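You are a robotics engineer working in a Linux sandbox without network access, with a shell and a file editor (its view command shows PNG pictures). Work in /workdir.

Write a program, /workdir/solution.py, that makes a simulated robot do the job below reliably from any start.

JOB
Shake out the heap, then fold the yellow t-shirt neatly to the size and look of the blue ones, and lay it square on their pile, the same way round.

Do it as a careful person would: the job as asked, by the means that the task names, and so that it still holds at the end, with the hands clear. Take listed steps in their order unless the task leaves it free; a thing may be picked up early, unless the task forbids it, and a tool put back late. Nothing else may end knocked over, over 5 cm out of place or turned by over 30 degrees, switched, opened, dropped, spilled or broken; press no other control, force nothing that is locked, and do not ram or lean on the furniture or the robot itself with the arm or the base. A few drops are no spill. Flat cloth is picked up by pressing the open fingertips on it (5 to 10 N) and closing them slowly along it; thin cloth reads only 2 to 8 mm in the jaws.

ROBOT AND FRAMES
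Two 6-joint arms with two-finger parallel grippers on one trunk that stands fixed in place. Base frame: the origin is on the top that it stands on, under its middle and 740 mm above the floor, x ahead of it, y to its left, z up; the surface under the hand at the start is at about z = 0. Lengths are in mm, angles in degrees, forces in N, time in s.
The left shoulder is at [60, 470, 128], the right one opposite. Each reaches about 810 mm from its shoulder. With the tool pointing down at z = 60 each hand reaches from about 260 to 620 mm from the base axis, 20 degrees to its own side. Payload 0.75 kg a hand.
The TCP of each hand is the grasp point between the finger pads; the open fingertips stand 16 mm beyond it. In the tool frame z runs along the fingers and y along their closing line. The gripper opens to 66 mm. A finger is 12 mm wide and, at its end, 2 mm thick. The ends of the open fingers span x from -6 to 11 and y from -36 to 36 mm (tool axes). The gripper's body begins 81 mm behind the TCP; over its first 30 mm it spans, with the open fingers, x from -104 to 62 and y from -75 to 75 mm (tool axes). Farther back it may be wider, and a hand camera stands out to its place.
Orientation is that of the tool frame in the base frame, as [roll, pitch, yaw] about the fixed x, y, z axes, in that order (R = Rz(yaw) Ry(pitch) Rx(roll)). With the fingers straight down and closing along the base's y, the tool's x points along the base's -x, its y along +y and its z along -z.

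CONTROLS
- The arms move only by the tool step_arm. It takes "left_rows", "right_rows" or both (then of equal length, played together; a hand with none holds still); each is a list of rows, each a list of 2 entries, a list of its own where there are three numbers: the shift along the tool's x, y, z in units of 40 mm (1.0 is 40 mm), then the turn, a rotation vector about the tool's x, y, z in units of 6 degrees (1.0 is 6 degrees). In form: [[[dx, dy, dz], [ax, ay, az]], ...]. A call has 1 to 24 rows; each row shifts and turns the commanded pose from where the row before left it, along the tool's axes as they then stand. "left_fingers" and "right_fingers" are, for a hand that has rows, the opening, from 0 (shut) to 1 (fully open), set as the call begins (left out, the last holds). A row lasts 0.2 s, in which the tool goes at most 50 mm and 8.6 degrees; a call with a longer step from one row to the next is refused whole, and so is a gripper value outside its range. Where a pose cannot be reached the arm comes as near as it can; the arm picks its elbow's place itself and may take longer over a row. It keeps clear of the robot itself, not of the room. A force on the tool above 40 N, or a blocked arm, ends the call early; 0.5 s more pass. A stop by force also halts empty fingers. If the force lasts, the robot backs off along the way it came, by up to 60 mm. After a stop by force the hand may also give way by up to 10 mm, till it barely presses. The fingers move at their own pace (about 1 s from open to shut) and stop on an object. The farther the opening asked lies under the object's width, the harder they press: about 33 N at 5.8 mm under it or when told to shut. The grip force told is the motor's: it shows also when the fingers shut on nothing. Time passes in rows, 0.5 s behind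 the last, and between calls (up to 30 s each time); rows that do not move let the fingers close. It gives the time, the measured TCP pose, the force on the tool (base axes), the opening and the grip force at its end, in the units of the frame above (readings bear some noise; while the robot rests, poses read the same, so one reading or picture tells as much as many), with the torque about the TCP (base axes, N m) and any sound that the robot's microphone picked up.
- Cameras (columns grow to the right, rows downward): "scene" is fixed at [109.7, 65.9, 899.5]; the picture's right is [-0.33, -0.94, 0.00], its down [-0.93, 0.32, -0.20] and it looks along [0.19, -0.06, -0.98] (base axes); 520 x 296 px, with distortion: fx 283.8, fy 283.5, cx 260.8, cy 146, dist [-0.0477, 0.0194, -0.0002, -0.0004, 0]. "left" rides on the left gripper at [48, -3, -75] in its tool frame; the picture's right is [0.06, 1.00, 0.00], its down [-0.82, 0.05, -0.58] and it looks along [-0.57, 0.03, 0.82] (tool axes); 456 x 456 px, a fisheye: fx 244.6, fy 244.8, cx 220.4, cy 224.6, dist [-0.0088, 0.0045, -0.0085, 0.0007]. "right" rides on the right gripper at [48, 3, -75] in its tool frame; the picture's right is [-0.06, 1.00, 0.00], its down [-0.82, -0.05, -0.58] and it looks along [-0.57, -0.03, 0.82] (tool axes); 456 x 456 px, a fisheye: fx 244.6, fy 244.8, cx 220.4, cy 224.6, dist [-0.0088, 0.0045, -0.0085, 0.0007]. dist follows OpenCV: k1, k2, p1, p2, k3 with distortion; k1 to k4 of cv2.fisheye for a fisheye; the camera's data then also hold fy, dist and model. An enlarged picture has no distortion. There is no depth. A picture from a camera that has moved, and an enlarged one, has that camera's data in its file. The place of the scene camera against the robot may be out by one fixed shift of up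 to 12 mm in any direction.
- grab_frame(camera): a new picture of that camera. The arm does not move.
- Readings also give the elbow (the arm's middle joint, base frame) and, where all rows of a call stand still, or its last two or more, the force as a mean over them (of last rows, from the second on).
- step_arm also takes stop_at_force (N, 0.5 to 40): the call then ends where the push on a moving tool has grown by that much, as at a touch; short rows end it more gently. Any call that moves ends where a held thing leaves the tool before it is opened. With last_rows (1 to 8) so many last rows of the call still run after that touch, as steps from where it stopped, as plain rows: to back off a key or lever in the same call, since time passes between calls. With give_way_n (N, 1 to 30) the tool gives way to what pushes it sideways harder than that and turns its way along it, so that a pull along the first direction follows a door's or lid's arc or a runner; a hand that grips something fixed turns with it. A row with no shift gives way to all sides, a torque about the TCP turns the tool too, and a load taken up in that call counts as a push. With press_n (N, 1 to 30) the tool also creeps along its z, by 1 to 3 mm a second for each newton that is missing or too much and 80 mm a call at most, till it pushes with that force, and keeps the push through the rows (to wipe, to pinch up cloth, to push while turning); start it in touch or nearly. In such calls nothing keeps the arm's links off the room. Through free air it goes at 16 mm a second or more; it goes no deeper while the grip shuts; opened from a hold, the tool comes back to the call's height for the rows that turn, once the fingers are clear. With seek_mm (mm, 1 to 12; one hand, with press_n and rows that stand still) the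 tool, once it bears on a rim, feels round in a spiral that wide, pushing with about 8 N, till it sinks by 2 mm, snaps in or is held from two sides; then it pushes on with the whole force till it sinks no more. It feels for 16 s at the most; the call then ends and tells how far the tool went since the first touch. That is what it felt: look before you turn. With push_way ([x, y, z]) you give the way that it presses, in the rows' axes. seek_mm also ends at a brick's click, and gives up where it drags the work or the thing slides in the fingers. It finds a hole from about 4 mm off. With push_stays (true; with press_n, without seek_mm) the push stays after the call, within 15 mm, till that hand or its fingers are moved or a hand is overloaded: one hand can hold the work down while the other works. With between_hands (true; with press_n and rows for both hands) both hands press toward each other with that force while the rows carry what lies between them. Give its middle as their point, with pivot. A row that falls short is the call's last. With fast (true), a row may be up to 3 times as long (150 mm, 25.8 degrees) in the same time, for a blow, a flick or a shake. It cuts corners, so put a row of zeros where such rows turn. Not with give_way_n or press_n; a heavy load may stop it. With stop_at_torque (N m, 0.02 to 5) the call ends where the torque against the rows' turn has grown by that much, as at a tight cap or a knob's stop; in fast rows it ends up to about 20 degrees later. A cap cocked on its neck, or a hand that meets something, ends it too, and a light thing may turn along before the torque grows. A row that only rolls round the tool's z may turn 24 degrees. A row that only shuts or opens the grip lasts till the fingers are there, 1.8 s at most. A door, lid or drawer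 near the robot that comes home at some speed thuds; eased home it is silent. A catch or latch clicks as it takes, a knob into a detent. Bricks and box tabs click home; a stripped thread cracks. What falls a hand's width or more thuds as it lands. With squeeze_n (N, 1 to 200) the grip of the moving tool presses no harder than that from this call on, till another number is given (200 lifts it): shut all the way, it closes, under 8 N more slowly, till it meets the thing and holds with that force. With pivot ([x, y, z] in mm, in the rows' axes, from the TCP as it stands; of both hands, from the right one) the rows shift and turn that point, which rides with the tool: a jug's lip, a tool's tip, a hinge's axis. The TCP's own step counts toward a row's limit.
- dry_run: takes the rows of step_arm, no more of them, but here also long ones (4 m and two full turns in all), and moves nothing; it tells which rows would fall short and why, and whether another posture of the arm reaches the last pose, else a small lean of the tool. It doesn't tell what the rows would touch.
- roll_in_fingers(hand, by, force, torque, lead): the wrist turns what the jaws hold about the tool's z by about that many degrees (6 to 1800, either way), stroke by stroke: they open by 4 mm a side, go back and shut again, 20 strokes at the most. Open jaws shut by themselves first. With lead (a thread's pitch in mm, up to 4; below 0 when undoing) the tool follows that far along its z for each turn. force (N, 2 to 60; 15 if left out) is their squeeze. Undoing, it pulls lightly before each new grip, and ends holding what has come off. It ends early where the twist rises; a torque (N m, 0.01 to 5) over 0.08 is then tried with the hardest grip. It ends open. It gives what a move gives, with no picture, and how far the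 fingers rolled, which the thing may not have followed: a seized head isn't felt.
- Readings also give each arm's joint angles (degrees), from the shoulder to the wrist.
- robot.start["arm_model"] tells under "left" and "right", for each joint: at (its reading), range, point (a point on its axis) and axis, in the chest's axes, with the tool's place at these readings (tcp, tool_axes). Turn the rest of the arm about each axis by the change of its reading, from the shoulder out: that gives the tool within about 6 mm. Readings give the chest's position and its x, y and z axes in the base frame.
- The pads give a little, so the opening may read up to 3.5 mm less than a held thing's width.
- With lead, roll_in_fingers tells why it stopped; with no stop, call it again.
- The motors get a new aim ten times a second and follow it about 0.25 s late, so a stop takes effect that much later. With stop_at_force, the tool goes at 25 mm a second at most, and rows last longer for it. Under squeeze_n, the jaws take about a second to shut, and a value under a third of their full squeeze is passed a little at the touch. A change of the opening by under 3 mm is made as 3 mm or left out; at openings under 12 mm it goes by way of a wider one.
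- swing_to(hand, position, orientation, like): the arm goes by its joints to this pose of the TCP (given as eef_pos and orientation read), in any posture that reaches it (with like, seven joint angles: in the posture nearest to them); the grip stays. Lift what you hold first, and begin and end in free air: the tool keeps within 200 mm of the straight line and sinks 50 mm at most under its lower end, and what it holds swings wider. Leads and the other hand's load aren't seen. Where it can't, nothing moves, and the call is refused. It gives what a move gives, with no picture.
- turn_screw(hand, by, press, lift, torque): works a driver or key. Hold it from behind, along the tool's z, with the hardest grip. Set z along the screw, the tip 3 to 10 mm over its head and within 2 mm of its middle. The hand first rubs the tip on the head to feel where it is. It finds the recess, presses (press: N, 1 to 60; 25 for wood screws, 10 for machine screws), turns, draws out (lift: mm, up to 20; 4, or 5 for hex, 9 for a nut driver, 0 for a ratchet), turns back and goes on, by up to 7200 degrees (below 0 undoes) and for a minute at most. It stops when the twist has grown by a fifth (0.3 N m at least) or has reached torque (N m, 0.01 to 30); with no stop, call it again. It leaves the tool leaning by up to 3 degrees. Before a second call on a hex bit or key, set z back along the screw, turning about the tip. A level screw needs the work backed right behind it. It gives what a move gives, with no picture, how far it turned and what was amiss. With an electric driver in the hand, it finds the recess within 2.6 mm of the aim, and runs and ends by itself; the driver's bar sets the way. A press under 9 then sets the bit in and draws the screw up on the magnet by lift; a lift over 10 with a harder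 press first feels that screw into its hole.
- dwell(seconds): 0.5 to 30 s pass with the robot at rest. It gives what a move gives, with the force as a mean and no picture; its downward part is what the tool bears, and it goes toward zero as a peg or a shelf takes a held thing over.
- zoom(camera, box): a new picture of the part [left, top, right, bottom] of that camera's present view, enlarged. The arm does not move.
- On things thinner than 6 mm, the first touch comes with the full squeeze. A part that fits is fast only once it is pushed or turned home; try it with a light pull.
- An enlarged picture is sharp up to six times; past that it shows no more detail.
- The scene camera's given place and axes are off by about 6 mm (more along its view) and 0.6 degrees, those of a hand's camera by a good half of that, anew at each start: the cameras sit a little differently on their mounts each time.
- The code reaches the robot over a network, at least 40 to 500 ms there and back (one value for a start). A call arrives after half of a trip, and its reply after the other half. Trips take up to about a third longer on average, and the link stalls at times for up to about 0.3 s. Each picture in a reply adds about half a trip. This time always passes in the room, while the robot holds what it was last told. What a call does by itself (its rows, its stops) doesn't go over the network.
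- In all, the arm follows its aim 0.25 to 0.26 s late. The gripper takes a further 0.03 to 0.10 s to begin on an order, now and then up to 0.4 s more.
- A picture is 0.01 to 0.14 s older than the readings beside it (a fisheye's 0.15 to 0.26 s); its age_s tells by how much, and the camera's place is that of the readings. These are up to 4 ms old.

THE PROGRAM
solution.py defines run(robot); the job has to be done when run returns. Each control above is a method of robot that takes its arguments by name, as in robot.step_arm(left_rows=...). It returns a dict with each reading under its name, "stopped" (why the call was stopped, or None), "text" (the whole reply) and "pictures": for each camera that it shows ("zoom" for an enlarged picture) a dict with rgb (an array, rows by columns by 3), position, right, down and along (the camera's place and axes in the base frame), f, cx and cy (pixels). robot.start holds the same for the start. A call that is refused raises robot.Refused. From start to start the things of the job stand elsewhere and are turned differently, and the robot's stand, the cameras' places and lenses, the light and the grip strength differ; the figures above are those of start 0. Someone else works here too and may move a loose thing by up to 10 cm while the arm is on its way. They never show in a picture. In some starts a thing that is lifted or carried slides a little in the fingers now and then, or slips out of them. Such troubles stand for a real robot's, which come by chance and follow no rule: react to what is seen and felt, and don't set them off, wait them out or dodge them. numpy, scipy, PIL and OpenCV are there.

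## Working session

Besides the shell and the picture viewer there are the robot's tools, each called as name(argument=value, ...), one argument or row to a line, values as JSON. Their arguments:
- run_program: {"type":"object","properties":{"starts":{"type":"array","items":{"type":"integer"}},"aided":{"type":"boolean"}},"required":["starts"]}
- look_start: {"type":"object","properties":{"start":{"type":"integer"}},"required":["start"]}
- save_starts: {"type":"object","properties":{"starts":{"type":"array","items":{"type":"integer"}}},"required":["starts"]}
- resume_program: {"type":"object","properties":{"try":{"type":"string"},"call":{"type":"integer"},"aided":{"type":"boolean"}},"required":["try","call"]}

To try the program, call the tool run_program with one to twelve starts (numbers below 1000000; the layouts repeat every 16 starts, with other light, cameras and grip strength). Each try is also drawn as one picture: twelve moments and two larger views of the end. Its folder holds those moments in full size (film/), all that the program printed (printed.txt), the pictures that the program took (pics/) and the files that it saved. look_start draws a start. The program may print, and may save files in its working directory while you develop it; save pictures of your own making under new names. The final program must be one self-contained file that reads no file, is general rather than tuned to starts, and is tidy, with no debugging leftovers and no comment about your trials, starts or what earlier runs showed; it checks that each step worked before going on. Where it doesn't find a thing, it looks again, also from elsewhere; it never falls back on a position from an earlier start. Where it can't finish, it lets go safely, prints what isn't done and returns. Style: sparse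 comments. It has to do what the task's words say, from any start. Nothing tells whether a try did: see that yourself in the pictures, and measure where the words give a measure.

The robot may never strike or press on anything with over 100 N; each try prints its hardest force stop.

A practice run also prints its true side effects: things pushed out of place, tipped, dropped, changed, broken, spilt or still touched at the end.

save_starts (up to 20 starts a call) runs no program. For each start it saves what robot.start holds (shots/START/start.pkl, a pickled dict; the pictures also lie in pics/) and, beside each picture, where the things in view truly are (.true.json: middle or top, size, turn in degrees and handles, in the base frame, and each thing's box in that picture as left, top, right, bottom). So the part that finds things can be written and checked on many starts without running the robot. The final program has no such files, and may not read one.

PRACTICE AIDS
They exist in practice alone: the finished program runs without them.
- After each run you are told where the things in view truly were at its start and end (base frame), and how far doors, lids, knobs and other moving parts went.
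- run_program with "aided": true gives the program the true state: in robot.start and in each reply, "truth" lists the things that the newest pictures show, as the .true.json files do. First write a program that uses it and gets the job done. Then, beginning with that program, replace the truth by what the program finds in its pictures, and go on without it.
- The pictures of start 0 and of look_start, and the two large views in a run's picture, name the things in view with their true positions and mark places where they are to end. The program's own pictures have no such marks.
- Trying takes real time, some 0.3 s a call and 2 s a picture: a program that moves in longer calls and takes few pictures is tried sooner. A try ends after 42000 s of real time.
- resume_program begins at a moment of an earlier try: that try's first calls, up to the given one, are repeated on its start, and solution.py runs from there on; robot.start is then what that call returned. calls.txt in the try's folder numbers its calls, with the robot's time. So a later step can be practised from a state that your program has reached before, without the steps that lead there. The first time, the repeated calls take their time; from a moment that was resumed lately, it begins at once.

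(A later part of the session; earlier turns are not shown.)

View /workdir/tmp/m.png

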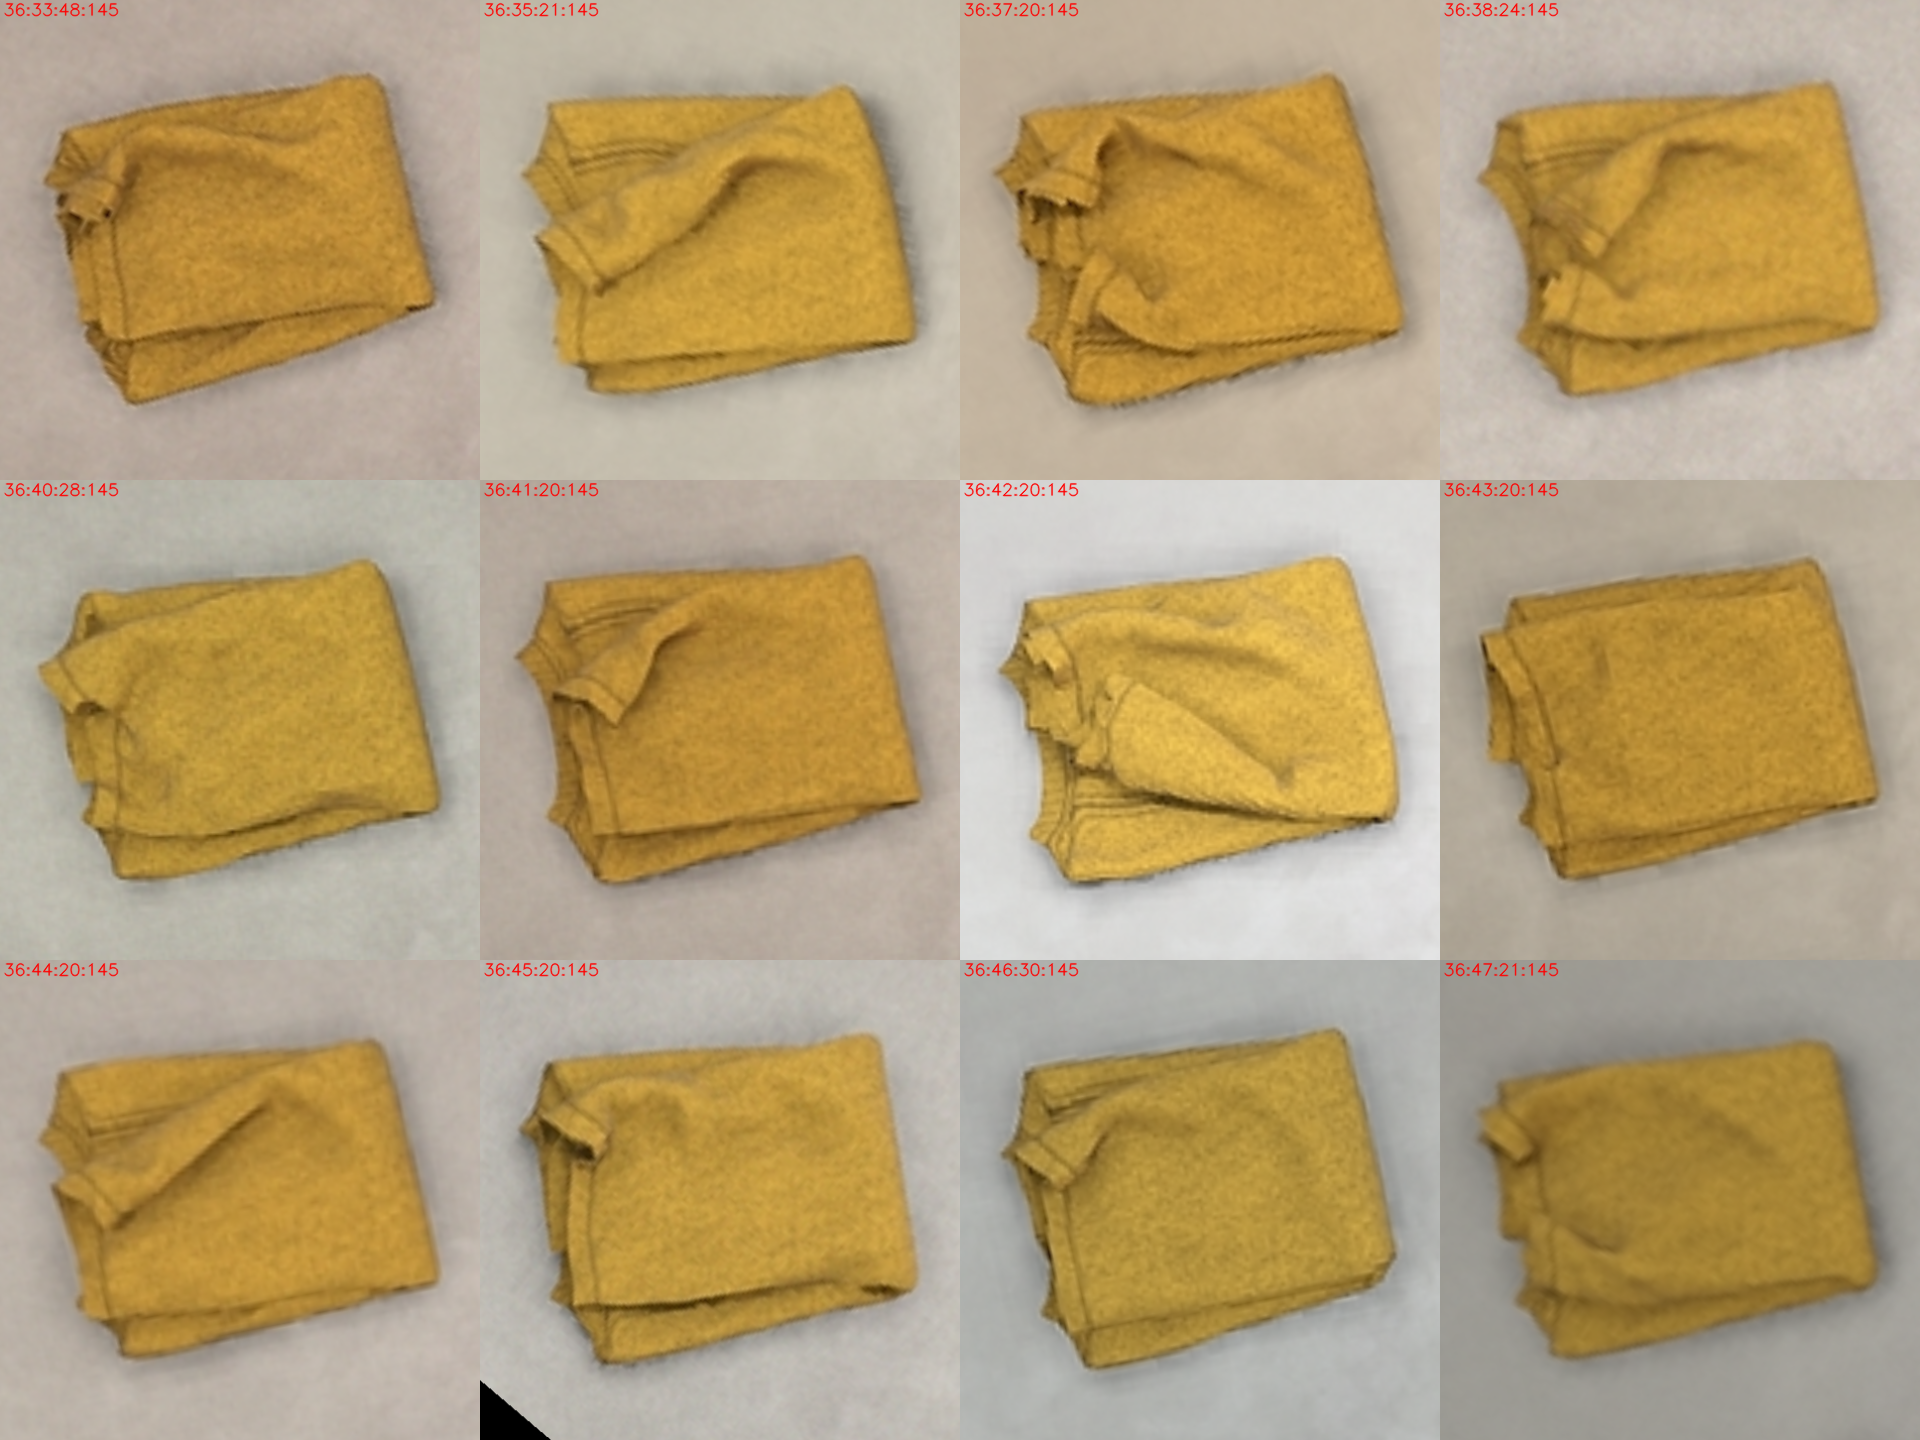

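```bash
cd /workdir; wc -l src/*; cat src/a_head.py src/b_arms.py src/c_view.py
```

```text
   42 src/a_head.py
  170 src/b_arms.py
  104 src/c_view.py
  116 src/d_shirt.py
   55 src/d_tpile.py
  229 src/e_hands.py
  159 src/e_open.py
   80 src/f_fold.py
  144 src/g_stack.py
   80 src/h_job.py
 1179 total
"""Shake out a heaped yellow t-shirt, fold it like the blue ones and lay it on their pile.

Lengths are in mm and angles in degrees, in the base frame. Places of a hand are those of its fingertips.
"""
import cv2
import numpy as np
from scipy import ndimage, optimize, stats
from scipy.spatial.transform import Rotation

HANDS = ("left", "right")
SIDES = {"left": 1, "right": -1}
TIME_LIMIT = 1000.0


class Setback(Exception):
    """A step did not work; the hands let go and the robot looks again."""


class Miss(Setback):
    """A grip did not come about, and the shirt lies undisturbed."""


def unit(v):
    v = np.asarray(v, float)
    return v / (np.linalg.norm(v) + 1e-9)


def heading(v):
    return np.degrees(np.arctan2(v[1], v[0]))


def along(angle):
    return np.array([np.cos(np.radians(angle)), np.sin(np.radians(angle))])


def wrap(angle, period=360.0):
    return (angle + period / 2) % period - period / 2


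def distance(a, b):
    return float(np.linalg.norm(np.asarray(a)[:2] - np.asarray(b)[:2]))


# ---------------------------------------------------------------- arms

SHOULDER = {"left": np.array([60.0, 470.0, 128.0]), "right": np.array([60.0, -470.0, 128.0])}
UPPER_ARM, FOREARM, WRIST_TO_TIP, TCP_TO_TIP = 306.0, 300.0, 216.0, 16.0
LONGEST_SPAN = 588.0
ROW_TURN, ROLL_RANGE = 8.2, 167.0
UPRIGHT = dict.fromkeys(HANDS, (0.0, 0.0))
PARK = {"left": (270.0, 500.0, 170.0), "right": (270.0, -500.0, 210.0)}


def bearing(hand, tips):
    d = np.asarray(tips, float)[..., :2] - SHOULDER[hand][:2]
    return np.degrees(np.arctan2(d[..., 1], d[..., 0]))


def free_yaw(hand, place, angle):
    """The angle as a yaw within the wrist's range at that place."""
    return float(bearing(hand, place) + wrap(angle - bearing(hand, place)))


def tool_axis(leans):
    """The fingers' direction for a lean: a level vector that points where the tips point, its length in degrees."""
    angle = np.linalg.norm(leans, axis=-1, keepdims=True) + 1e-9
    return np.concatenate([leans / angle * np.sin(np.radians(angle)), -np.cos(np.radians(angle))], axis=-1)


def posture(hand, tips, axis):
    """Shoulder-to-wrist length, the upper arm's rise and the forearm's direction for these fingertips."""
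    wrist = tips - SHOULDER[hand] - WRIST_TO_TIP * axis
    out, span = np.linalg.norm(wrist[..., :2], axis=-1), np.linalg.norm(wrist, axis=-1)
    cosine = (UPPER_ARM ** 2 + span ** 2 - FOREARM ** 2) / (2 * UPPER_ARM * span)
    rise = np.arctan2(wrist[..., 2], out) + np.arccos(np.clip(cosine, -1, 1))
    elbow = UPPER_ARM * np.concatenate([wrist[..., :2] * (np.cos(rise) / out)[..., None], np.sin(rise)[..., None]], -1)
    return span, np.degrees(rise), (wrist - elbow) / FOREARM


def reaching_leans(hand, tips, wanted=(0.0, 0.0)):
    """The wanted leans, with as much outward lean added as each place needs; NaN where none reaches it."""
    tips = np.atleast_2d(tips)
    leans = np.reshape(wanted, (-1, 1, 2)) + np.arange(131.0)[:, None] * along(bearing(hand, tips)).T[:, None]
    axis = tool_axis(leans)
    span, rise, forearm = posture(hand, tips[:, None], axis)
    ok = (span < LONGEST_SPAN) & (rise > 13) & (np.sum(forearm * axis, axis=-1) > -0.45)
    return np.where(ok.any(1)[:, None], leans[np.arange(len(tips)), ok.argmax(1)], np.nan)


def tool_poses(hand, tips, leans, yaws, twists):
    """TCP places and tool rotations for rows of fingertip places, leans, yaws and small extra turns."""
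    out, toward, axis = bearing(hand, tips), np.degrees(np.arctan2(leans[:, 1], leans[:, 0])), tool_axis(leans)

    def turned(yaw):
        return Rotation.from_euler("ZYZ", np.c_[toward, 180 - np.linalg.norm(leans, axis=1), toward - yaw], degrees=True)

    hinge, closing = np.cross(posture(hand, tips, axis)[2], axis), turned(out).apply([0, 1, 0])
    roll = np.degrees(np.arctan2(np.sum(np.cross(hinge, closing) * axis, axis=1), np.sum(hinge * closing, axis=1)))
    middle = out + np.clip(wrap(roll, 180), -60, 60)
    turns = Rotation.from_rotvec(twists) * turned(np.clip(yaws, middle - ROLL_RANGE, middle + ROLL_RANGE))
    return tips - turns.apply([0, 0, TCP_TO_TIP]), turns


class Arms:
    """Moves the fingertips along ways given in the scene camera's frame."""

    def __init__(self, robot):
        self.robot = robot
        self.readings = dict(robot.start)
        self.offset = {h: np.zeros(3) for h in HANDS}
        self.command = {h: self.pose(h) for h in HANDS}
        self.yaw = {h: heading(-self.pose(h)[1].apply([1, 0, 0])) for h in HANDS}
        self.lean = {h: np.zeros(2) for h in HANDS}

    def pose(self, hand):
        return (np.array(self.readings[hand + "_eef_pos"], float),
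                Rotation.from_euler("xyz", self.readings[hand + "_orientation"], degrees=True))

    def tip(self, hand, commanded=False):
        tcp, turn = self.command[hand] if commanded else self.pose(hand)
        return tcp + turn.apply([0, 0, TCP_TO_TIP]) - self.offset[hand]

    def lag(self, hand):
        """How far the soft joints leave the fingertips behind their command."""
        return self.tip(hand, True) - self.tip(hand)

    def width(self, hand):
        return self.readings[hand + "_grip_width"]

    def clock(self):
        return self.readings["time_s"]

    def play(self, poses, fingers=None, **options):
        count = len(next(iter(poses.values())))
        for first in range(0, count, 24):
            call = dict(options)
            for hand, path in poses.items():
                call[hand + "_rows"] = [self._row(hand, *pose) for pose in path[first:first + 24]]
                if fingers is not None:
                    call[hand + "_fingers"] = fingers
            try:
                reply = self.robot.step_arm(**call)
            except self.robot.Refused as refusal:
                reply = {"stopped": f"refused: {refusal}"}
            self.readings.update(reply)
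            trouble = reply["stopped"] or next((k for k in reply if "out of reach" in k), None)
            for hand in poses:
                if trouble or "press_n" in options or np.linalg.norm(self.lag(hand)) > 40:
                    self.command[hand] = self.pose(hand)
            if trouble:
                raise Setback(trouble)

    def _row(self, hand, tcp, turn):
        last_tcp, last_turn = self.command[hand]
        self.command[hand] = (tcp, turn)
        return [(last_turn.inv().apply(tcp - last_tcp) / 40).tolist(),
                ((last_turn.inv() * turn).as_rotvec(degrees=True) / 6).tolist()]

    def stay(self, hands, rows=1, fingers=None, **options):
        self.play({h: [self.command[h]] * rows for h in hands}, fingers, **options)

    def move(self, ways, yaws=None, fingers=None, pace=48.0, rest=0, leans=None, **options):
        """Take each hand through its list of places, in step, turning it to its yaw on the way."""
        ways = {h: np.vstack([self.tip(h, True), way]) + self.offset[h] for h, way in ways.items()}
        legs = np.max([np.linalg.norm(np.diff(way, axis=0), axis=1) for way in ways.values()], axis=0)
        knots = np.r_[0, np.cumsum(legs + 0.01)]
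        share = np.linspace(0, 1, int(knots[-1] / 6) + 20)
        tracks, effort = {}, 1e-6
        for hand, way in ways.items():
            tips = np.stack([np.interp(share * knots[-1], knots, column) for column in way.T], axis=1)
            out = tips[:, :2] - SHOULDER[hand][:2]
            nearest = np.interp(tips[:, 2:], (0, 120, 260), (202, 175, 130))
            tips[:, :2] += out * np.maximum(nearest / np.linalg.norm(out, axis=1, keepdims=True) - 1, 0)
            tips[0] = way[0]
            wanted = np.asarray((leans or self.lean)[hand], float)
            lean = reaching_leans(hand, tips, self.lean[hand] + np.outer(share, wanted - self.lean[hand]))
            beyond = np.isnan(lean[:, 0])
            if beyond[len(beyond) // 4:].any():
                raise Setback(f"the {hand} hand cannot reach {way[-1].round()}")
            lean[beyond] = lean[~beyond][0]
            yaw = self.yaw[hand] + share * ((yaws or self.yaw)[hand] - self.yaw[hand])
            first = tool_poses(hand, tips[:1], lean[:1], yaw[:1], np.zeros((1, 3)))[1][0]
            twists = np.outer(1 - share, (self.command[hand][1] * first.inv()).as_rotvec())
            tracks[hand] = np.c_[tips, lean, yaw, twists]
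            tcps, turns = tool_poses(hand, tips, lean, yaw, twists)
            effort = np.maximum(effort, np.linalg.norm(np.diff(tcps, axis=0), axis=1) / pace)
            effort = np.maximum(effort, np.degrees((turns[:-1].inv() * turns[1:]).magnitude()) / ROW_TURN)
        effort = np.r_[0, np.cumsum(effort)]
        marks = np.r_[np.linspace(0, effort[-1], int(effort[-1]) + 2)[1:], [effort[-1]] * rest]
        poses = {}
        for hand, track in tracks.items():
            rows = np.stack([np.interp(marks, effort, column) for column in track.T], axis=1)
            tcps, turns = tool_poses(hand, rows[:, :3], rows[:, 3:5], rows[:, 5], rows[:, 6:])
            poses[hand] = [(tcps[i], turns[i]) for i in range(len(marks))]
            self.yaw[hand] = rows[-1, 5]
            self.lean[hand] = np.asarray((leans or self.lean)[hand], float)
        self.play(poses, fingers, **options)

    def shake(self, hands, stroke):
        swings = (0.8, 1.0, 0.2, 0.0, 0.8, 1.0, 0.2, 0.0, 0.0)
        self.play({h: [(self.command[h][0] + k * np.asarray(stroke), self.command[h][1]) for k in swings]
                   for h in hands}, fast=True)

    def park(self, hands=HANDS):
        ways = {}
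        for hand in hands:
            x, y, z = self.tip(hand)
            if distance((x, y), PARK[hand]) > 30:
                ways[hand] = [(x, y, max(z, 110)), PARK[hand]]
        if ways:
            self.move(ways, {"left": -30.0, "right": 30.0}, leans=UPRIGHT)


# ---------------------------------------------------------------- pictures

CELL = 2.0
WORK_AREA = (-20, 580, -320, 500)


def around(place, half):
    return place[0] - half, place[0] + half, place[1] - half, place[1] + half


def project(picture, points):
    """Pixels of base-frame points, and whether each lies in the picture."""
    d = np.asarray(points, float) - np.asarray(picture["position"])
    x, y, z = (d @ np.asarray(picture[axis]) for axis in ("right", "down", "along"))
    k = picture.get("dist")
    if picture.get("model") == "fisheye":
        r = np.hypot(x, y) + 1e-9
        angle = np.arctan2(r, z)
        scale = angle * np.polyval([*k[::-1], 1], angle ** 2) / r
        u, v, seen = x * scale, y * scale, angle < 0.98
    else:
        u, v = x / np.maximum(z, 1), y / np.maximum(z, 1)
        r2 = u * u + v * v
        seen = r2 < 2.5
        if k is not None and len(k):
            scale = 1 + k[0] * r2 + k[1] * r2 ** 2 + k[4] * r2 ** 3
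            u, v = (u * scale + 2 * k[2] * u * v + k[3] * (r2 + 2 * u * u),
                    v * scale + k[2] * (r2 + 2 * v * v) + 2 * k[3] * u * v)
    u, v = u * picture["f"] + picture["cx"], v * picture.get("fy", picture["f"]) + picture["cy"]
    rows, columns = picture["rgb"].shape[:2]
    return u, v, seen & (u > 1) & (v > 1) & (u < columns - 2) & (v < rows - 2)


def largest_part(mask):
    labels, count = ndimage.label(mask)
    if not count:
        return mask
    return ndimage.binary_fill_holes(labels == np.bincount(labels[mask]).argmax())


def paint(polygons, shape, origin, cell):
    image = np.zeros(shape, "u1")
    for polygon in polygons:
        cv2.fillPoly(image, [((polygon - origin) / cell * 16)[:, ::-1].round().astype("i4")], 1, shift=4)
    return image > 0


def overlap(a, b):
    return np.count_nonzero(a & b) / max(np.count_nonzero(a | b), 1)


def climb(score, values, steps, rounds):
    """The best score near the given values, and the values that give it."""
    simplex = np.asarray(values, float) + np.vstack([np.zeros(len(steps)), np.diag(steps)])
    found = optimize.minimize(lambda v: -score(v), simplex[0], method="Nelder-Mead",
                              options={"initial_simplex": simplex, "maxfev": rounds})
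    return -found.fun, found.x


class TopView:
    """A picture laid onto a level plane; cell (i, j) lies at origin + CELL * (i, j)."""

    def __init__(self, picture, area=WORK_AREA, height=4.0):
        self.origin = np.array([area[0], area[2]], float)
        self.camera, self.height = np.asarray(picture["position"], float), height
        x, y = np.meshgrid(np.arange(area[0], area[1], CELL), np.arange(area[2], area[3], CELL), indexing="ij")
        self.places = np.stack([x, y], axis=-1)
        self.points = np.dstack([x, y, np.full_like(x, height)])
        u, v, self.seen = project(picture, self.points)
        self.rgb = cv2.remap(picture["rgb"], u.astype("f4"), v.astype("f4"), cv2.INTER_LINEAR)
        self.rgb[~self.seen] = 0

    def colour(self, hues, saturation):
        hue, sat, value = cv2.split(cv2.cvtColor(cv2.GaussianBlur(self.rgb, (3, 3), 0), cv2.COLOR_RGB2HSV))
        return (hue >= hues[0]) & (hue <= hues[1]) & (sat > saturation) & (value > 35) & self.seen

    def yellow(self):
        return largest_part(self.colour((13, 32), 112) | self.red())

    def red(self):
        return self.colour((0, 8), 110) | self.colour((172, 180), 110)

    def blue(self):
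        return largest_part(self.colour((98, 118), 75))

    def shown_at(self, places, height):
        """Where places at another height show in this view."""
        return self.camera[:2] + (places - self.camera[:2]) * (self.camera[2] - self.height) / (self.camera[2] - height)

    def at(self, image, places, outside=0.0):
        cells = (np.asarray(places, float) - self.origin) / CELL
        return ndimage.map_coordinates(image.astype("f4"), np.moveaxis(cells, -1, 0), order=1, cval=outside)


def view_past_fingers(picture, tcp, turn, area, height):
    """The top view from a hand's camera, without what the fingers hide."""
    view = TopView(picture, area, height)
    camera = turn.inv().apply(np.asarray(picture["position"]) - tcp)
    rays = (view.points - tcp) @ turn.as_matrix() - camera
    x, y, _ = np.moveaxis(camera + rays * (TCP_TO_TIP - camera[2]) / np.maximum(rays[..., 2:], 1), -1, 0)
    view.seen &= x > 15 - 0.3 * np.maximum(np.abs(y) - 30, 0)
    return view
```

```bash
cd /workdir; cat src/d_shirt.py src/d_tpile.py
```

```text
# ---------------------------------------------------------------- the shirt's shape

# Half of the flat shirt's outline as (across, down from the collar's tips).
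HALF = np.array([(0, 16), (30, 11), (52, 0), (74, 18), (132, 45), (190, 80), (242, 120), (201, 188), (160, 180),
                 (157, 437)], float)
OUTLINE = np.vstack([HALF[1:], HALF[::-1] * (-1, 1)])
SLEEVE_TIP, HEM_CORNER, PRINT = HALF[6], HALF[9], np.array([0.0, 110.0])


def clip_polygon(polygon, heights):
    """The part of a polygon whose corners' heights are below zero."""
    after, next_heights = np.roll(polygon, -1, axis=0), np.roll(heights, -1)
    cuts = polygon + (after - polygon) * (heights / (heights - next_heights + 1e-9))[:, None]
    keep = np.stack([heights <= 0, heights * next_heights < 0], axis=1)
    return np.stack([polygon, cuts], axis=1)[keep]


class Lie:
    """How the shirt lies: the place and heading of its middle, and one straight fold or none."""

    MIDDLE = np.array([0.0, 220.0])

    def __init__(self, x, y, angle, fold_angle, fold_distance):
        self.values = np.array([x, y, angle, fold_angle, fold_distance])
        self.middle = self.values[:2]
        self.across, self.down = along(angle - 90), along(angle)
        self.normal = along(fold_angle)
        self.far = 1 if self.across[0] > 0 else -1
        self.fit = 0.0

    def beyond_fold(self, points):
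        return (np.asarray(points, float) - self.MIDDLE) @ self.normal - self.values[4]

    def place(self, points):
        """Where points of the flat shirt lie on the table."""
        points = np.asarray(points, float)
        folded = points - self.MIDDLE - 2 * np.maximum(self.beyond_fold(points), 0)[..., None] * self.normal
        return self.middle + folded @ np.array([self.across, self.down])

    def locate(self, places):
        """Where places on the table lie on the shirt's unfolded part."""
        return (np.asarray(places, float) - self.middle) @ np.array([self.across, self.down]).T + self.MIDDLE

    def is_clear(self, point):
        """Whether no distant part of the shirt lies over or under this point."""
        beyond = self.beyond_fold(point)
        twin = point - 2 * beyond * self.normal
        return abs(beyond) < 40 or cv2.pointPolygonTest(OUTLINE.astype("f4"), twin.tolist(), True) < -8

    def parts(self):
        heights = self.beyond_fold(OUTLINE)
        return [self.place(p) for p in (clip_polygon(OUTLINE, heights), clip_polygon(OUTLINE, -heights)) if len(p) > 2]


def fit_lie(view, cloth):
    """The lie whose outline covers the seen cloth best; its fit is the shared area over the joint one."""
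    centre = view.places[cloth].mean(0)

    def refine(values, step, rounds):
        real, seen = cloth[::step, ::step], view.seen[::step, ::step]
        return climb(lambda v: overlap(paint(Lie(*v).parts(), real.shape, view.origin, CELL * step) & seen, real),
                     values, np.array([14, 14, 5, 6, 12]) * step / 3, rounds)

    folds = [(a, d) for a in range(0, 360, 12) for d in (0, 25, 50, 80, 110, 140)] + [(0, 400)]
    angles = np.arange(0, 360, 8)
    turns = np.array([(along(a - 90), along(a)) for a in angles])
    known = ndimage.uniform_filter(np.where(view.seen, cloth, 0.5), 5)
    guesses = []
    for fold in folds:
        points = np.argwhere(paint(Lie(0, 0, 90, *fold).parts(), (56, 56), -420, 15)) * 15.0 - 420
        middle = points.mean(0)
        shared = view.at(known, centre + (points - middle) @ turns).sum(1) * 15 ** 2
        best = shared.argmax()
        joint = len(points) * 15 ** 2 + cloth.sum() * CELL ** 2 - shared[best]
        guesses.append((shared[best] / joint, [*centre - middle @ turns[best], angles[best], *fold]))

    ranked = sorted(guesses, key=lambda g: -g[0])[:14]
    ranked = sorted((refine(v, 3, 110) for _, v in ranked), key=lambda g: -g[0])[:3]
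    fit, values = max((refine(v, 1, 160) for _, v in ranked), key=lambda g: g[0])
    lie = Lie(*values)
    lie.fit = fit
    return lie


class Band:
    """The partly folded shirt, measured from its outline; its way leads from the collar to the other end."""

    def __init__(self, points, way):
        self.points, self.way = points, way
        for _ in range(2):
            self.way = unit(self.middle(self.length() - 45) - self.middle(70))

    def length(self):
        return np.ptp(self.points @ self.way)

    def sides(self, depth, span=20):
        """Both side edges at a depth from the collar's tips."""
        down, across = self.points @ self.way, along(heading(self.way) + 90)
        near = np.abs(down - down.min() - depth) < span
        if not near.any():
            raise Setback("the shirt is not folded into a band")
        return self.way * (down.min() + depth) + np.outer(np.percentile(self.points[near] @ across, (1, 99)), across)

    def middle(self, depth):
        return self.sides(depth).mean(0)

    def width(self, depth):
        return distance(*self.sides(depth)) + 4

    def bulge(self):
        """How far anything sticks out beyond the straight run of either side."""
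        depths = np.arange(55, self.length() - 25, 8)
        edges = np.array([self.sides(d, 5) for d in depths]) @ along(heading(self.way) + 90) * (-1, 1)
        rests = [edge - stats.theilslopes(edge, depths)[0] * depths for edge in edges.T]
        return max(rest.max() - np.median(rest) for rest in rests)


# ---------------------------------------------------------------- the pile's shape

PILE_LENGTH, PILE_WIDTH, PILE_HEIGHT = 229.0, 189.0, 42.0
PILE_AREA = (60, 560, -640, 80)
# Half of a folded blue shirt's outline as (ahead of its middle, to the side); the collar is at the back.
PILE_HALF = np.array([(-98, 0), (-102, 28), (-114, 48), (-100, 64), (-94, 82), (-70, 89), (95, 86), (108, 72),
                      (111, 0)], float)
PILE_OUTLINE = np.vstack([PILE_HALF, PILE_HALF[::-1] * (1, -1)])
# The ways in which the pile can be pushed, against its heading, and how far from its middle the fingers then touch it.
PUSH_REACH = {0: 104.0, 90: 93.0, 180: 111.0, 270: 93.0}
RUN_UP = 60.0


class Pile:
    """Where the pile lies; it heads from its collar to its fold."""

    def __init__(self, x, y, angle):
        self.middle, self.angle = np.array([x, y]), angle
        self.ahead, self.side = along(angle), along(angle + 90)
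        self.fit = self.share_seen = 0.0

    def place(self, points):
        return self.middle + np.asarray(points, float) @ np.array([self.ahead, self.side])

    def locate(self, places):
        return (np.asarray(places, float) - self.middle) @ np.array([self.ahead, self.side]).T

    def gap(self, place):
        """How far a place lies outside the pile; below zero within it."""
        return -cv2.pointPolygonTest(PILE_OUTLINE.astype("f4"), self.locate(place).tolist(), True)

    def silhouette(self, view, top):
        layers = [view.shown_at(self.place(PILE_OUTLINE), height) for height in (6, top / 2, top - 8)]
        return paint(layers, view.seen.shape, view.origin, CELL)

    def pushed(self, way, length, turn):
        return Pile(*self.middle + length * along(self.angle + way + turn / 2), self.angle + turn)


def fit_pile(view, mask, top, angles):
    """The pile whose silhouette covers the mask best; its fit is 0 where too little of it shows."""
    if mask.sum() * CELL ** 2 < 6000:
        return Pile(0, 0, 0)
    x, y = view.places[mask].mean(0)

    def score(values):
        return overlap(Pile(*values).silhouette(view, top) & view.seen, mask)

    rough = [climb(score, (x, y, angle), (20, 20, 12), 60) for angle in angles]
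    fit, values = climb(score, max(rough, key=lambda r: r[0] + 0.03 * along(r[1][2])[0])[1], (4, 4, 3), 120)
    pile = Pile(*values[:2], wrap(values[2]))
    pile.fit, pile.share_seen = fit, view.seen[pile.silhouette(view, top)].mean()
    return pile
```

```bash
cd /workdir; cat src/e_hands.py src/e_open.py
```

```text
# ---------------------------------------------------------------- handling cloth

OPENING = 0.6
PRESS, LIGHT_PRESS = 6.0, 3.0
HOVER = 34.0
MAST_CLEARANCE = 165.0


def grip_yaw(hand, place, wanted):
    """The yaw nearest to the wanted one at which both fingertips lie level and the hand clears the mast."""
    out = float(bearing(hand, place))
    if not np.linalg.norm(reaching_leans(hand, [*place, 8.0])) < 4:
        return out
    if np.linalg.norm(place) < MAST_CLEARANCE:
        wanted = heading(place) + wrap(wanted - heading(place), 180)
        return out + np.clip(wrap(wanted - out), -150, 150)
    return out + wrap(wanted - out, 180)


class Grip:
    """Where the open fingertips come down, how the hand stands and sweeps, and the least thickness that it must get."""

    def __init__(self, place, yaw, lean, sweep, least):
        self.place, self.yaw, self.lean, self.sweep, self.least = place, yaw, lean, sweep, least
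        self.push = LIGHT_PRESS if sweep.any() else PRESS


def ridge(hand, place, way, least=1.4):
    """A grip that pinches up a ridge of cloth, along the way if the hand can turn so."""
    return Grip(place, grip_yaw(hand, place, way), np.zeros(2), np.zeros(2), least)


def scoop(hand, edge, inward, yaw, lean, opening=OPENING, least=1.4):
    """A grip on all layers at an edge: the outer finger comes down beside them and sweeps in beneath."""
    half = 33 * opening
    place = edge + inward * (half - 14)
    outward = along(yaw) * np.sign(along(yaw) @ along(bearing(hand, place)))
    leans = lean + np.outer(np.arange(55), outward)
    lacking = np.linalg.norm(reaching_leans(hand, [(*place, 14)] * len(leans), leans) - leans, axis=1)
    return Grip(place, free_yaw(hand, place, yaw), leans[np.argmax(lacking < 0.5)], inward * half, least)


def register(seen_by_hand, scene, cloth, place):
    """The shift that, with a slight turn, lays the hand's view on the scene camera's, and how well they then agree."""
    span = 20
    weight = np.exp(-np.sum((seen_by_hand.places - place) ** 2, axis=-1) / (2 * 65.0 ** 2)) * seen_by_hand.seen
    patch = (np.where(seen_by_hand.yellow(), 1, -1) * weight).astype("f4")
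    cells = np.moveaxis(np.indices(np.add(patch.shape, 2 * span)), 0, -1) - span
    shifts = CELL * cells[:2 * span + 1, :2 * span + 1]
    matches = []
    for turn in range(-9, 10):
        axes = np.array([along(turn), along(turn + 90)])
        known = scene.at(np.where(cloth, 1, -1) * scene.seen, place + (seen_by_hand.origin + CELL * cells - place) @ axes)
        shared = cv2.matchTemplate(known, patch, cv2.TM_CCORR)
        possible = cv2.matchTemplate(np.abs(known), np.abs(patch), cv2.TM_CCORR)
        score = shared - 0.9 * possible - 0.06 * np.sum(shifts ** 2, axis=-1) - 0.5 * turn ** 2
        best = np.unravel_index(score.argmax(), score.shape)
        matches.append((score[best], shifts[best] @ axes, shared[best] / (possible[best] + 1)))
    return max(matches, key=lambda match: match[0])[1:]


def has_moved(before, after):
    """Whether a mask now covers much that lay well outside it."""
    return np.count_nonzero(after & (ndimage.distance_transform_edt(~before) * CELL > 10)) * CELL ** 2 > 1200


class Handler:
    """Looks at the shirt, pinches it and lets it go."""

    def __init__(self, robot):
        self.robot = robot
        self.arms = Arms(robot)
        self.scene = self.cloth = self.pile = None
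        self.misses = 0
        self.whole = robot.grab_frame(camera="scene")["pictures"]["scene"]
        for hand in HANDS:
            self.arms.offset[hand][2] = 3.0

    def scene_view(self, area=WORK_AREA, height=4.0):
        """The top view from an enlarged scene picture of the area."""
        u, v, _ = project(self.whole, [(x, y, height) for x in area[:2] for y in area[2:]])
        rows, columns = self.whole["rgb"].shape[:2]
        box = np.clip([u.min(), v.min(), u.max(), v.max()], 0, [columns, rows] * 2).astype(int).tolist()
        return TopView(self.robot.zoom(camera="scene", box=box)["pictures"]["zoom"], area, height)

    def hand_view(self, hand, area, height):
        picture = dict(self.robot.grab_frame(camera=hand)["pictures"][hand])
        picture["position"] = np.asarray(picture["position"]) - self.arms.offset[hand]
        tcp, turn = self.arms.pose(hand)
        return view_past_fingers(picture, tcp - self.arms.offset[hand], turn, area, height)

    def wide_view(self, hand, place, area, height):
        """The scene camera's top view, completed by what a hand sees from high above a place."""
        self.arms.move({hand: [(*place, 300)]}, {hand: 0.0}, leans=UPRIGHT, rest=2)
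        extra = self.hand_view(hand, area, height)
        self.arms.park([hand])
        view = self.scene_view(area, height)
        view.rgb[~view.seen] = extra.rgb[~view.seen]
        view.seen |= extra.seen
        return view

    def look(self, height=4.0, area=WORK_AREA):
        """Find the yellow shirt; gives the places that it covers."""
        self.scene = self.scene_view(area, height)
        for place in ((250, 250), (420, 300)):
            if self.scene.yellow().sum() * CELL ** 2 < 9000 and self.arms.width("left") > 12:
                self.scene = self.wide_view("left", place, area, height)
        self.cloth = self.scene.yellow()
        if self.cloth.sum() * CELL ** 2 < 6000:
            raise Setback("the yellow shirt is not in sight")
        return self.scene.places[self.cloth]

    def complete(self, outlines):
        """Take the shirt to lie within these outlines wherever the scene camera cannot see."""
        self.cloth |= paint(outlines, self.cloth.shape, self.scene.origin, CELL) & ~self.scene.seen
        self.scene.seen[:] = True
        return self.scene.places[self.cloth]

    def inside(self, place, depth=17.0):
        """The place that lies so deep in the cloth from its outline nearest to the given place."""
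        points = self.scene.places[self.cloth]
        edge = points[np.linalg.norm(points - place, axis=1).argmin()]
        return edge + depth * unit(points[np.linalg.norm(points - edge, axis=1) < 45].mean(0) - edge)

    def edge_along(self, start, way):
        """Where a line from a place in the cloth first leaves it."""
        steps = np.arange(300.0)
        return start + way * steps[np.argmin(self.scene.at(self.cloth, start + np.outer(steps, way)) > 0.5)]

    def can_pinch(self, hand, place):
        return (205 < distance(place, SHOULDER[hand]) < 700 and np.linalg.norm(place) > 115 and 60 < place[0] < 490
                and self.pile.gap(place) > 50)

    def sight(self, hand, place, height):
        """Correct the hand's offset by what its camera sees around the place."""
        view = self.hand_view(hand, around(place, 130), height)
        shift, agreement = register(view, self.scene, self.cloth, place)
        log("sight", hand, place.round(), shift, round(agreement, 3), self.arms.offset[hand].round(1), view=view)
        if agreement < 0.9 or np.linalg.norm(shift) > 14:
            if has_moved(self.cloth, self.scene_view(height=self.scene.height).yellow()):
                raise Miss("the shirt has been moved")
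        if agreement > 0.85:
            self.arms.offset[hand][:2] -= shift

    def pinch(self, grips, opening=OPENING, floor=0.0, height=0.0, travel=100.0):
        """Take hold of cloth of some height on a firm floor, each hand with its grip."""
        arms, ways = self.arms, {}
        for hand, grip in grips.items():
            beyond = grip.place + 20 * along(grip.yaw)
            x, y, z = arms.tip(hand)
            ways[hand] = [(x, y, max(z, floor + travel - 30)), (*beyond, floor + travel),
                          (*beyond, floor + height + HOVER)]
        arms.move(ways, {h: grip.yaw for h, grip in grips.items()}, opening, rest=1,
                  leans={h: grip.lean for h, grip in grips.items()})
        for hand, grip in grips.items():
            self.sight(hand, grip.place, floor + height + 4)
        aims = {h: grip.place + arms.lag(h)[:2] for h, grip in grips.items()}
        arms.move({h: [(*aim, floor + height + 24), (*aim, floor + height / 2 + 9)] for h, aim in aims.items()}, pace=14)
        self.touch_down(grips)
        for hand, grip in grips.items():
            if not floor and not grip.sweep.any():
                arms.offset[hand][2] += np.clip(arms.tip(hand)[2], -8, 8) / 2
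        for push in sorted({grip.push for grip in grips.values()}):
            self.close({h: grip.sweep for h, grip in grips.items() if grip.push == push}, push)
        arms.stay(grips, 2, 0.0)
        for hand, grip in grips.items():
            if not self.holds(hand) or (arms.width(hand) < grip.least and self.misses < 2):
                raise Miss(f"the {hand} hand has not got all the cloth")

    def touch_down(self, hands):
        arms = self.arms
        for rows in (4, 3, 3, 4):
            before = {h: arms.tip(h)[2] for h in hands}
            arms.stay(hands, rows, press_n=PRESS)
            if all(arms.readings[h + "_force"][2] > PRESS + 2 or before[h] - arms.tip(h)[2] < 2 for h in hands):
                return

    def close(self, sweeps, push):
        arms = self.arms
        try:
            arms.play({h: [(arms.command[h][0] + np.r_[sweep * part, 0], arms.command[h][1])
                           for part in (0.3, 0.6, 0.85, 1, 1)] for h, sweep in sweeps.items()}, 0.11, press_n=push)
        except Setback:
            arms.stay(sweeps, 4, 0.0)

    def holds(self, hand):
        return 0.6 < self.arms.width(hand) < 14

    def check_hold(self, hands):
        for hand in hands:
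            if not self.holds(hand):
                raise Setback(f"the {hand} hand has lost the cloth")

    def release(self, sweeps, opening):
        """Let go and brush the held edge flat."""
        self.check_hold(sweeps)
        self.arms.stay(sweeps, 2, opening)
        tips = {h: self.arms.tip(h, True) + (*sweep, 2) for h, sweep in sweeps.items()}
        self.arms.move({h: [tip, tip + (*np.multiply(sweeps[h], 0.3), 45)] for h, tip in tips.items()}, pace=30)

    def let_go(self, hands=HANDS):
        """Set down on the table whatever the hands hold, open them and draw them back."""
        arms = self.arms
        for _ in range(4):
            try:
                tips = {h: arms.tip(h) for h in hands if self.holds(h)}
                if any(tip[2] > 90 or tip[0] > 490 for tip in tips.values()):
                    arms.park([h for h in hands if h not in tips])
                    shift = (290, 60) - np.mean(list(tips.values()), axis=0)[:2]
                    arms.move({h: [(*tip[:2] + shift, z) for z in (max(tip[2], 200), 70)] for h, tip in tips.items()})
                arms.stay(hands, 2, OPENING)
                return arms.park(hands)
            except Setback as trouble:
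                print("While letting go:", trouble)

    def persist(self, step, hands=HANDS):
        """Carry out a step, anew where its grip misses."""
        try:
            for self.misses in range(4):
                try:
                    return step()
                except Miss as miss:
                    print("Gripping again:", miss); log("SETBACK", miss)
                    self.let_go(hands)
        finally:
            self.misses = 0
        raise Setback("the grip keeps missing")


# ---------------------------------------------------------------- opening the shirt out

# Points of the shirt's outline, each with the way that the outline faces there.
SHOULDER_SEAM = ((138, 49), (0.5, -0.87))
MID_SLEEVE = ((190, 80), (0.55, -0.83))
HEM_TIP = (HEM_CORNER, (0.71, 0.71))
# The lines by which the shirt is held: along its side, and along a side's fold.
SIDE_LINE = np.array([(130, 64), (145, 425)], float)
FOLD_LINE = np.array([(95, 45), (73, 423)], float)


class Opener(Handler):
    """Shakes the heap out and lays the shirt face down, collar to the left, its near side folded in."""

    def open_out(self):
        lays_in_a_row = 0
        for _ in range(9):
            lie = self.lie()
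            flat = lie.fit > 0.935 and self.far_side_is_flat(lie)
            face_up = self.shows_print(lie)
            log("lie", lie.values.round(), round(lie.fit, 3), flat, face_up, self.robot.blues(), view=self.scene, marks=lie.parts()); self.robot.tell()
            if flat and not face_up and np.abs(lie.beyond_fold(FOLD_LINE * (-lie.far, 1))).max() < 17:
                return lie
            if self.arms.clock() > TIME_LIMIT:
                break
            grips = self.side_grips(lie) if lie.fit > 0.78 and lays_in_a_row < 4 else None
            try:
                if flat and face_up:
                    self.lay_by_fold(lie)
                elif grips:
                    self.lay_by(grips, SIDE_LINE, 262, shake=lie.fit < 0.935)
                else:
                    self.shake_out(lie)
                lays_in_a_row = lays_in_a_row + 1 if grips else 0
            except Setback as trouble:
                print("Looking again:", trouble); log("SETBACK", trouble)
                self.let_go()
        raise Setback("the shirt does not lie open")

    def lie(self):
        self.look()
        lie = fit_lie(self.scene, self.cloth)
        if lie.fit > 0.85:
            self.complete(lie.parts())
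        return lie

    def shows_print(self, lie):
        near = np.linalg.norm(self.scene.places - lie.place(PRINT), axis=-1) < 65
        return np.count_nonzero(self.scene.red() & self.cloth & near) * CELL ** 2 > 60

    @staticmethod
    def far_side_is_flat(lie):
        points = np.array([(-40, 10), (-40, 437), SLEEVE_TIP, HEM_CORNER]) * (lie.far, 1)
        return lie.down[1] < -0.9 and lie.beyond_fold(points).max() < 8

    def find(self, lie, feature, sign):
        """Where to pinch a feature on one side of the shirt, or None where it does not lie free."""
        point, outward = np.multiply(feature, (sign, 1))
        place = lie.place(point)
        outward = unit(lie.place(point + outward) - place)
        steps = self.scene.places[self.cloth] - place
        steps = steps[np.linalg.norm(steps, axis=1) < 70]
        if not len(steps) or not lie.is_clear(point):
            return None
        step = steps[(steps @ outward - (steps @ along(heading(outward) + 90)) ** 2 / 70).argmax()]
        return self.inside(place + step) if np.linalg.norm(step) < 58 else None

    def side_grips(self, lie):
        """A shoulder for the left hand and the hem's corner below it for the right, or None."""
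        for sign in sorted((1, -1), key=lambda s: -lie.place(SIDE_LINE * (s, 1))[:, 0].sum()):
            grips = {"left": self.find(lie, SHOULDER_SEAM, sign), "right": self.find(lie, HEM_TIP, sign)}
            if all(place is not None and self.can_pinch(h, place) for h, place in grips.items()):
                arm_lines = [np.linspace(SHOULDER[h][:2], grips[h], 20) for h in HANDS]
                if np.linalg.norm(arm_lines[0][:, None] - arm_lines[1], axis=-1).min() > 200:
                    return grips
        return None

    def protrusion(self):
        """The tip of what sticks out farthest from the bulk of the cloth, within the left hand's reach."""
        bulk = ndimage.distance_transform_edt(self.cloth) * CELL
        out = ndimage.distance_transform_edt(bulk < min(45, 0.8 * bulk.max()))[self.cloth]
        for tip in self.scene.places[self.cloth][np.argsort(-out)][::10]:
            if self.can_pinch("left", tip):
                return self.inside(tip)
        raise Setback("the shirt lies out of reach")

    def shake_out(self, lie):
        """Hang the shirt from a sleeve, then from there and its farthest corner, and lay it down."""
        sleeves = [self.find(lie, MID_SLEEVE, sign) for sign in (1, -1)] if lie.fit > 0.78 else []
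        sleeves = [place for place in sleeves if place is not None and self.can_pinch("left", place)]
        self.trail(max(sleeves, key=lambda place: place[0]) if sleeves else self.protrusion())
        span = self.persist(self.take_far_end, ["right"])
        if span:
            slant = np.clip((span - 400) * 1.4, 0, 130)
            self.spread({"left": (110 + slant, np.sqrt(span ** 2 - slant ** 2) - 120), "right": (110, -120)},
                        {"left": -60.0, "right": 70.0}, shake=True)
        else:
            self.let_go()

    def trail(self, place, floor=0.0, height=0.0):
        """Hang the shirt from one place, shake it and draw it out straight; the left hand keeps hold."""
        arms = self.arms
        centre = self.scene.places[self.cloth].mean(0)
        self.pinch({"left": ridge("left", place, heading(place - centre))}, floor=floor, height=height, travel=140)
        arms.move({"left": [(*place, floor + 130), (230, -60, 420), (190, -115, 540)]}, {"left": -78.0})
        arms.shake(["left"], (130, 40, -25))
        arms.move({"left": [(260, 70, 380), (330, 260, 170), (390, 390, 70), (425, 470, 35)]}, {"left": -20.0})
        self.check_hold(["left"])

    def take_far_end(self):
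        """Pinch the trailed shirt's free end; gives the span between the hands, or 0 where it is still bunched."""
        points, held = self.look(), self.arms.tip("left")[:2]
        end = self.inside(points[np.linalg.norm(points - held, axis=1).argmax()])
        log("rope", end.round(), round(distance(held, end)), view=self.scene, marks=[end]); self.robot.tell()
        if distance(held, end) < 370 or not self.can_pinch("right", end):
            return 0
        self.pinch({"right": ridge("right", end, heading(held - end))})
        return min(distance(held, end), 505)

    def lay_by_fold(self, lie):
        """Turn the shirt face down by its far fold line, so that the side beyond it falls onto the back."""
        top, hem = lie.place(FOLD_LINE * (lie.far, 1))
        places = {"left": self.edge_along(top + 25 * lie.down, -lie.down) + 17 * lie.down,
                  "right": self.edge_along(hem - 25 * lie.down, lie.down) - 15 * lie.down}
        if self.pile.gap(places["right"]) < 45:
            return self.shake_out(lie)
        self.lay_by(places, FOLD_LINE, 246, shake=False, least=2.6)

    def lay_by(self, places, line, middle, shake, least=1.4):
        """Hold the shirt by a line from shoulder to hem and lay it out with its middle at that distance ahead."""
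        top, hem = places["left"], places["right"]
        log("lay", top.round(), hem.round(), round(distance(top, hem)), view=self.scene, marks=[top, hem])
        self.pinch({h: ridge(h, place, heading(hem - top), least) for h, place in places.items()})
        span = np.clip(distance(top, hem) - distance(*line), 0, 12) + line[1, 1] - line[0, 1] - 4
        end = np.clip(self.pile.place(PILE_OUTLINE)[:, 1].max() + 74, -165, -90)
        ends = {"left": np.array([middle - line[0, 0], end + span]), "right": np.array([middle - line[1, 0], end])}
        turn = wrap(heading(ends["right"] - ends["left"]) - heading(hem - top))
        self.spread(ends, {h: self.arms.yaw[h] + turn for h in HANDS}, shake)

    def spread(self, ends, yaws, shake):
        """Hang the shirt between the hands, beyond the table's edge, and draw it back over the edge to the ends."""
        arms = self.arms
        rise, near = (ends["right"][0] - ends["left"][0]) / 2, (ends["right"][0] + ends["left"][0]) / 2

        def way(*stations):
            return {h: [(x + (ends[h][0] - near) * (1 - up), ends[h][1], z + sign * rise * up)
                        for x, z, up in stations] for h, sign in SIDES.items()}

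        lift = way((440, 300, 0.7), (490, 430, 1))
        arms.move({h: [arms.tip(h) + (0, 0, 70)] + lift[h] for h in HANDS}, yaws)
        if shake:
            arms.shake(HANDS, (-120, 0, -20))
        self.check_hold(HANDS)
        arms.move(way((600, 380, 1), (610, 270, 1), (540, 170, 0.7), (near + 190, 75, 0.2), (near + 60, 25, 0),
                      (near, 11, 0)))
        self.release(dict.fromkeys(HANDS, (-22, 0)), 0.35)
        arms.park()
```

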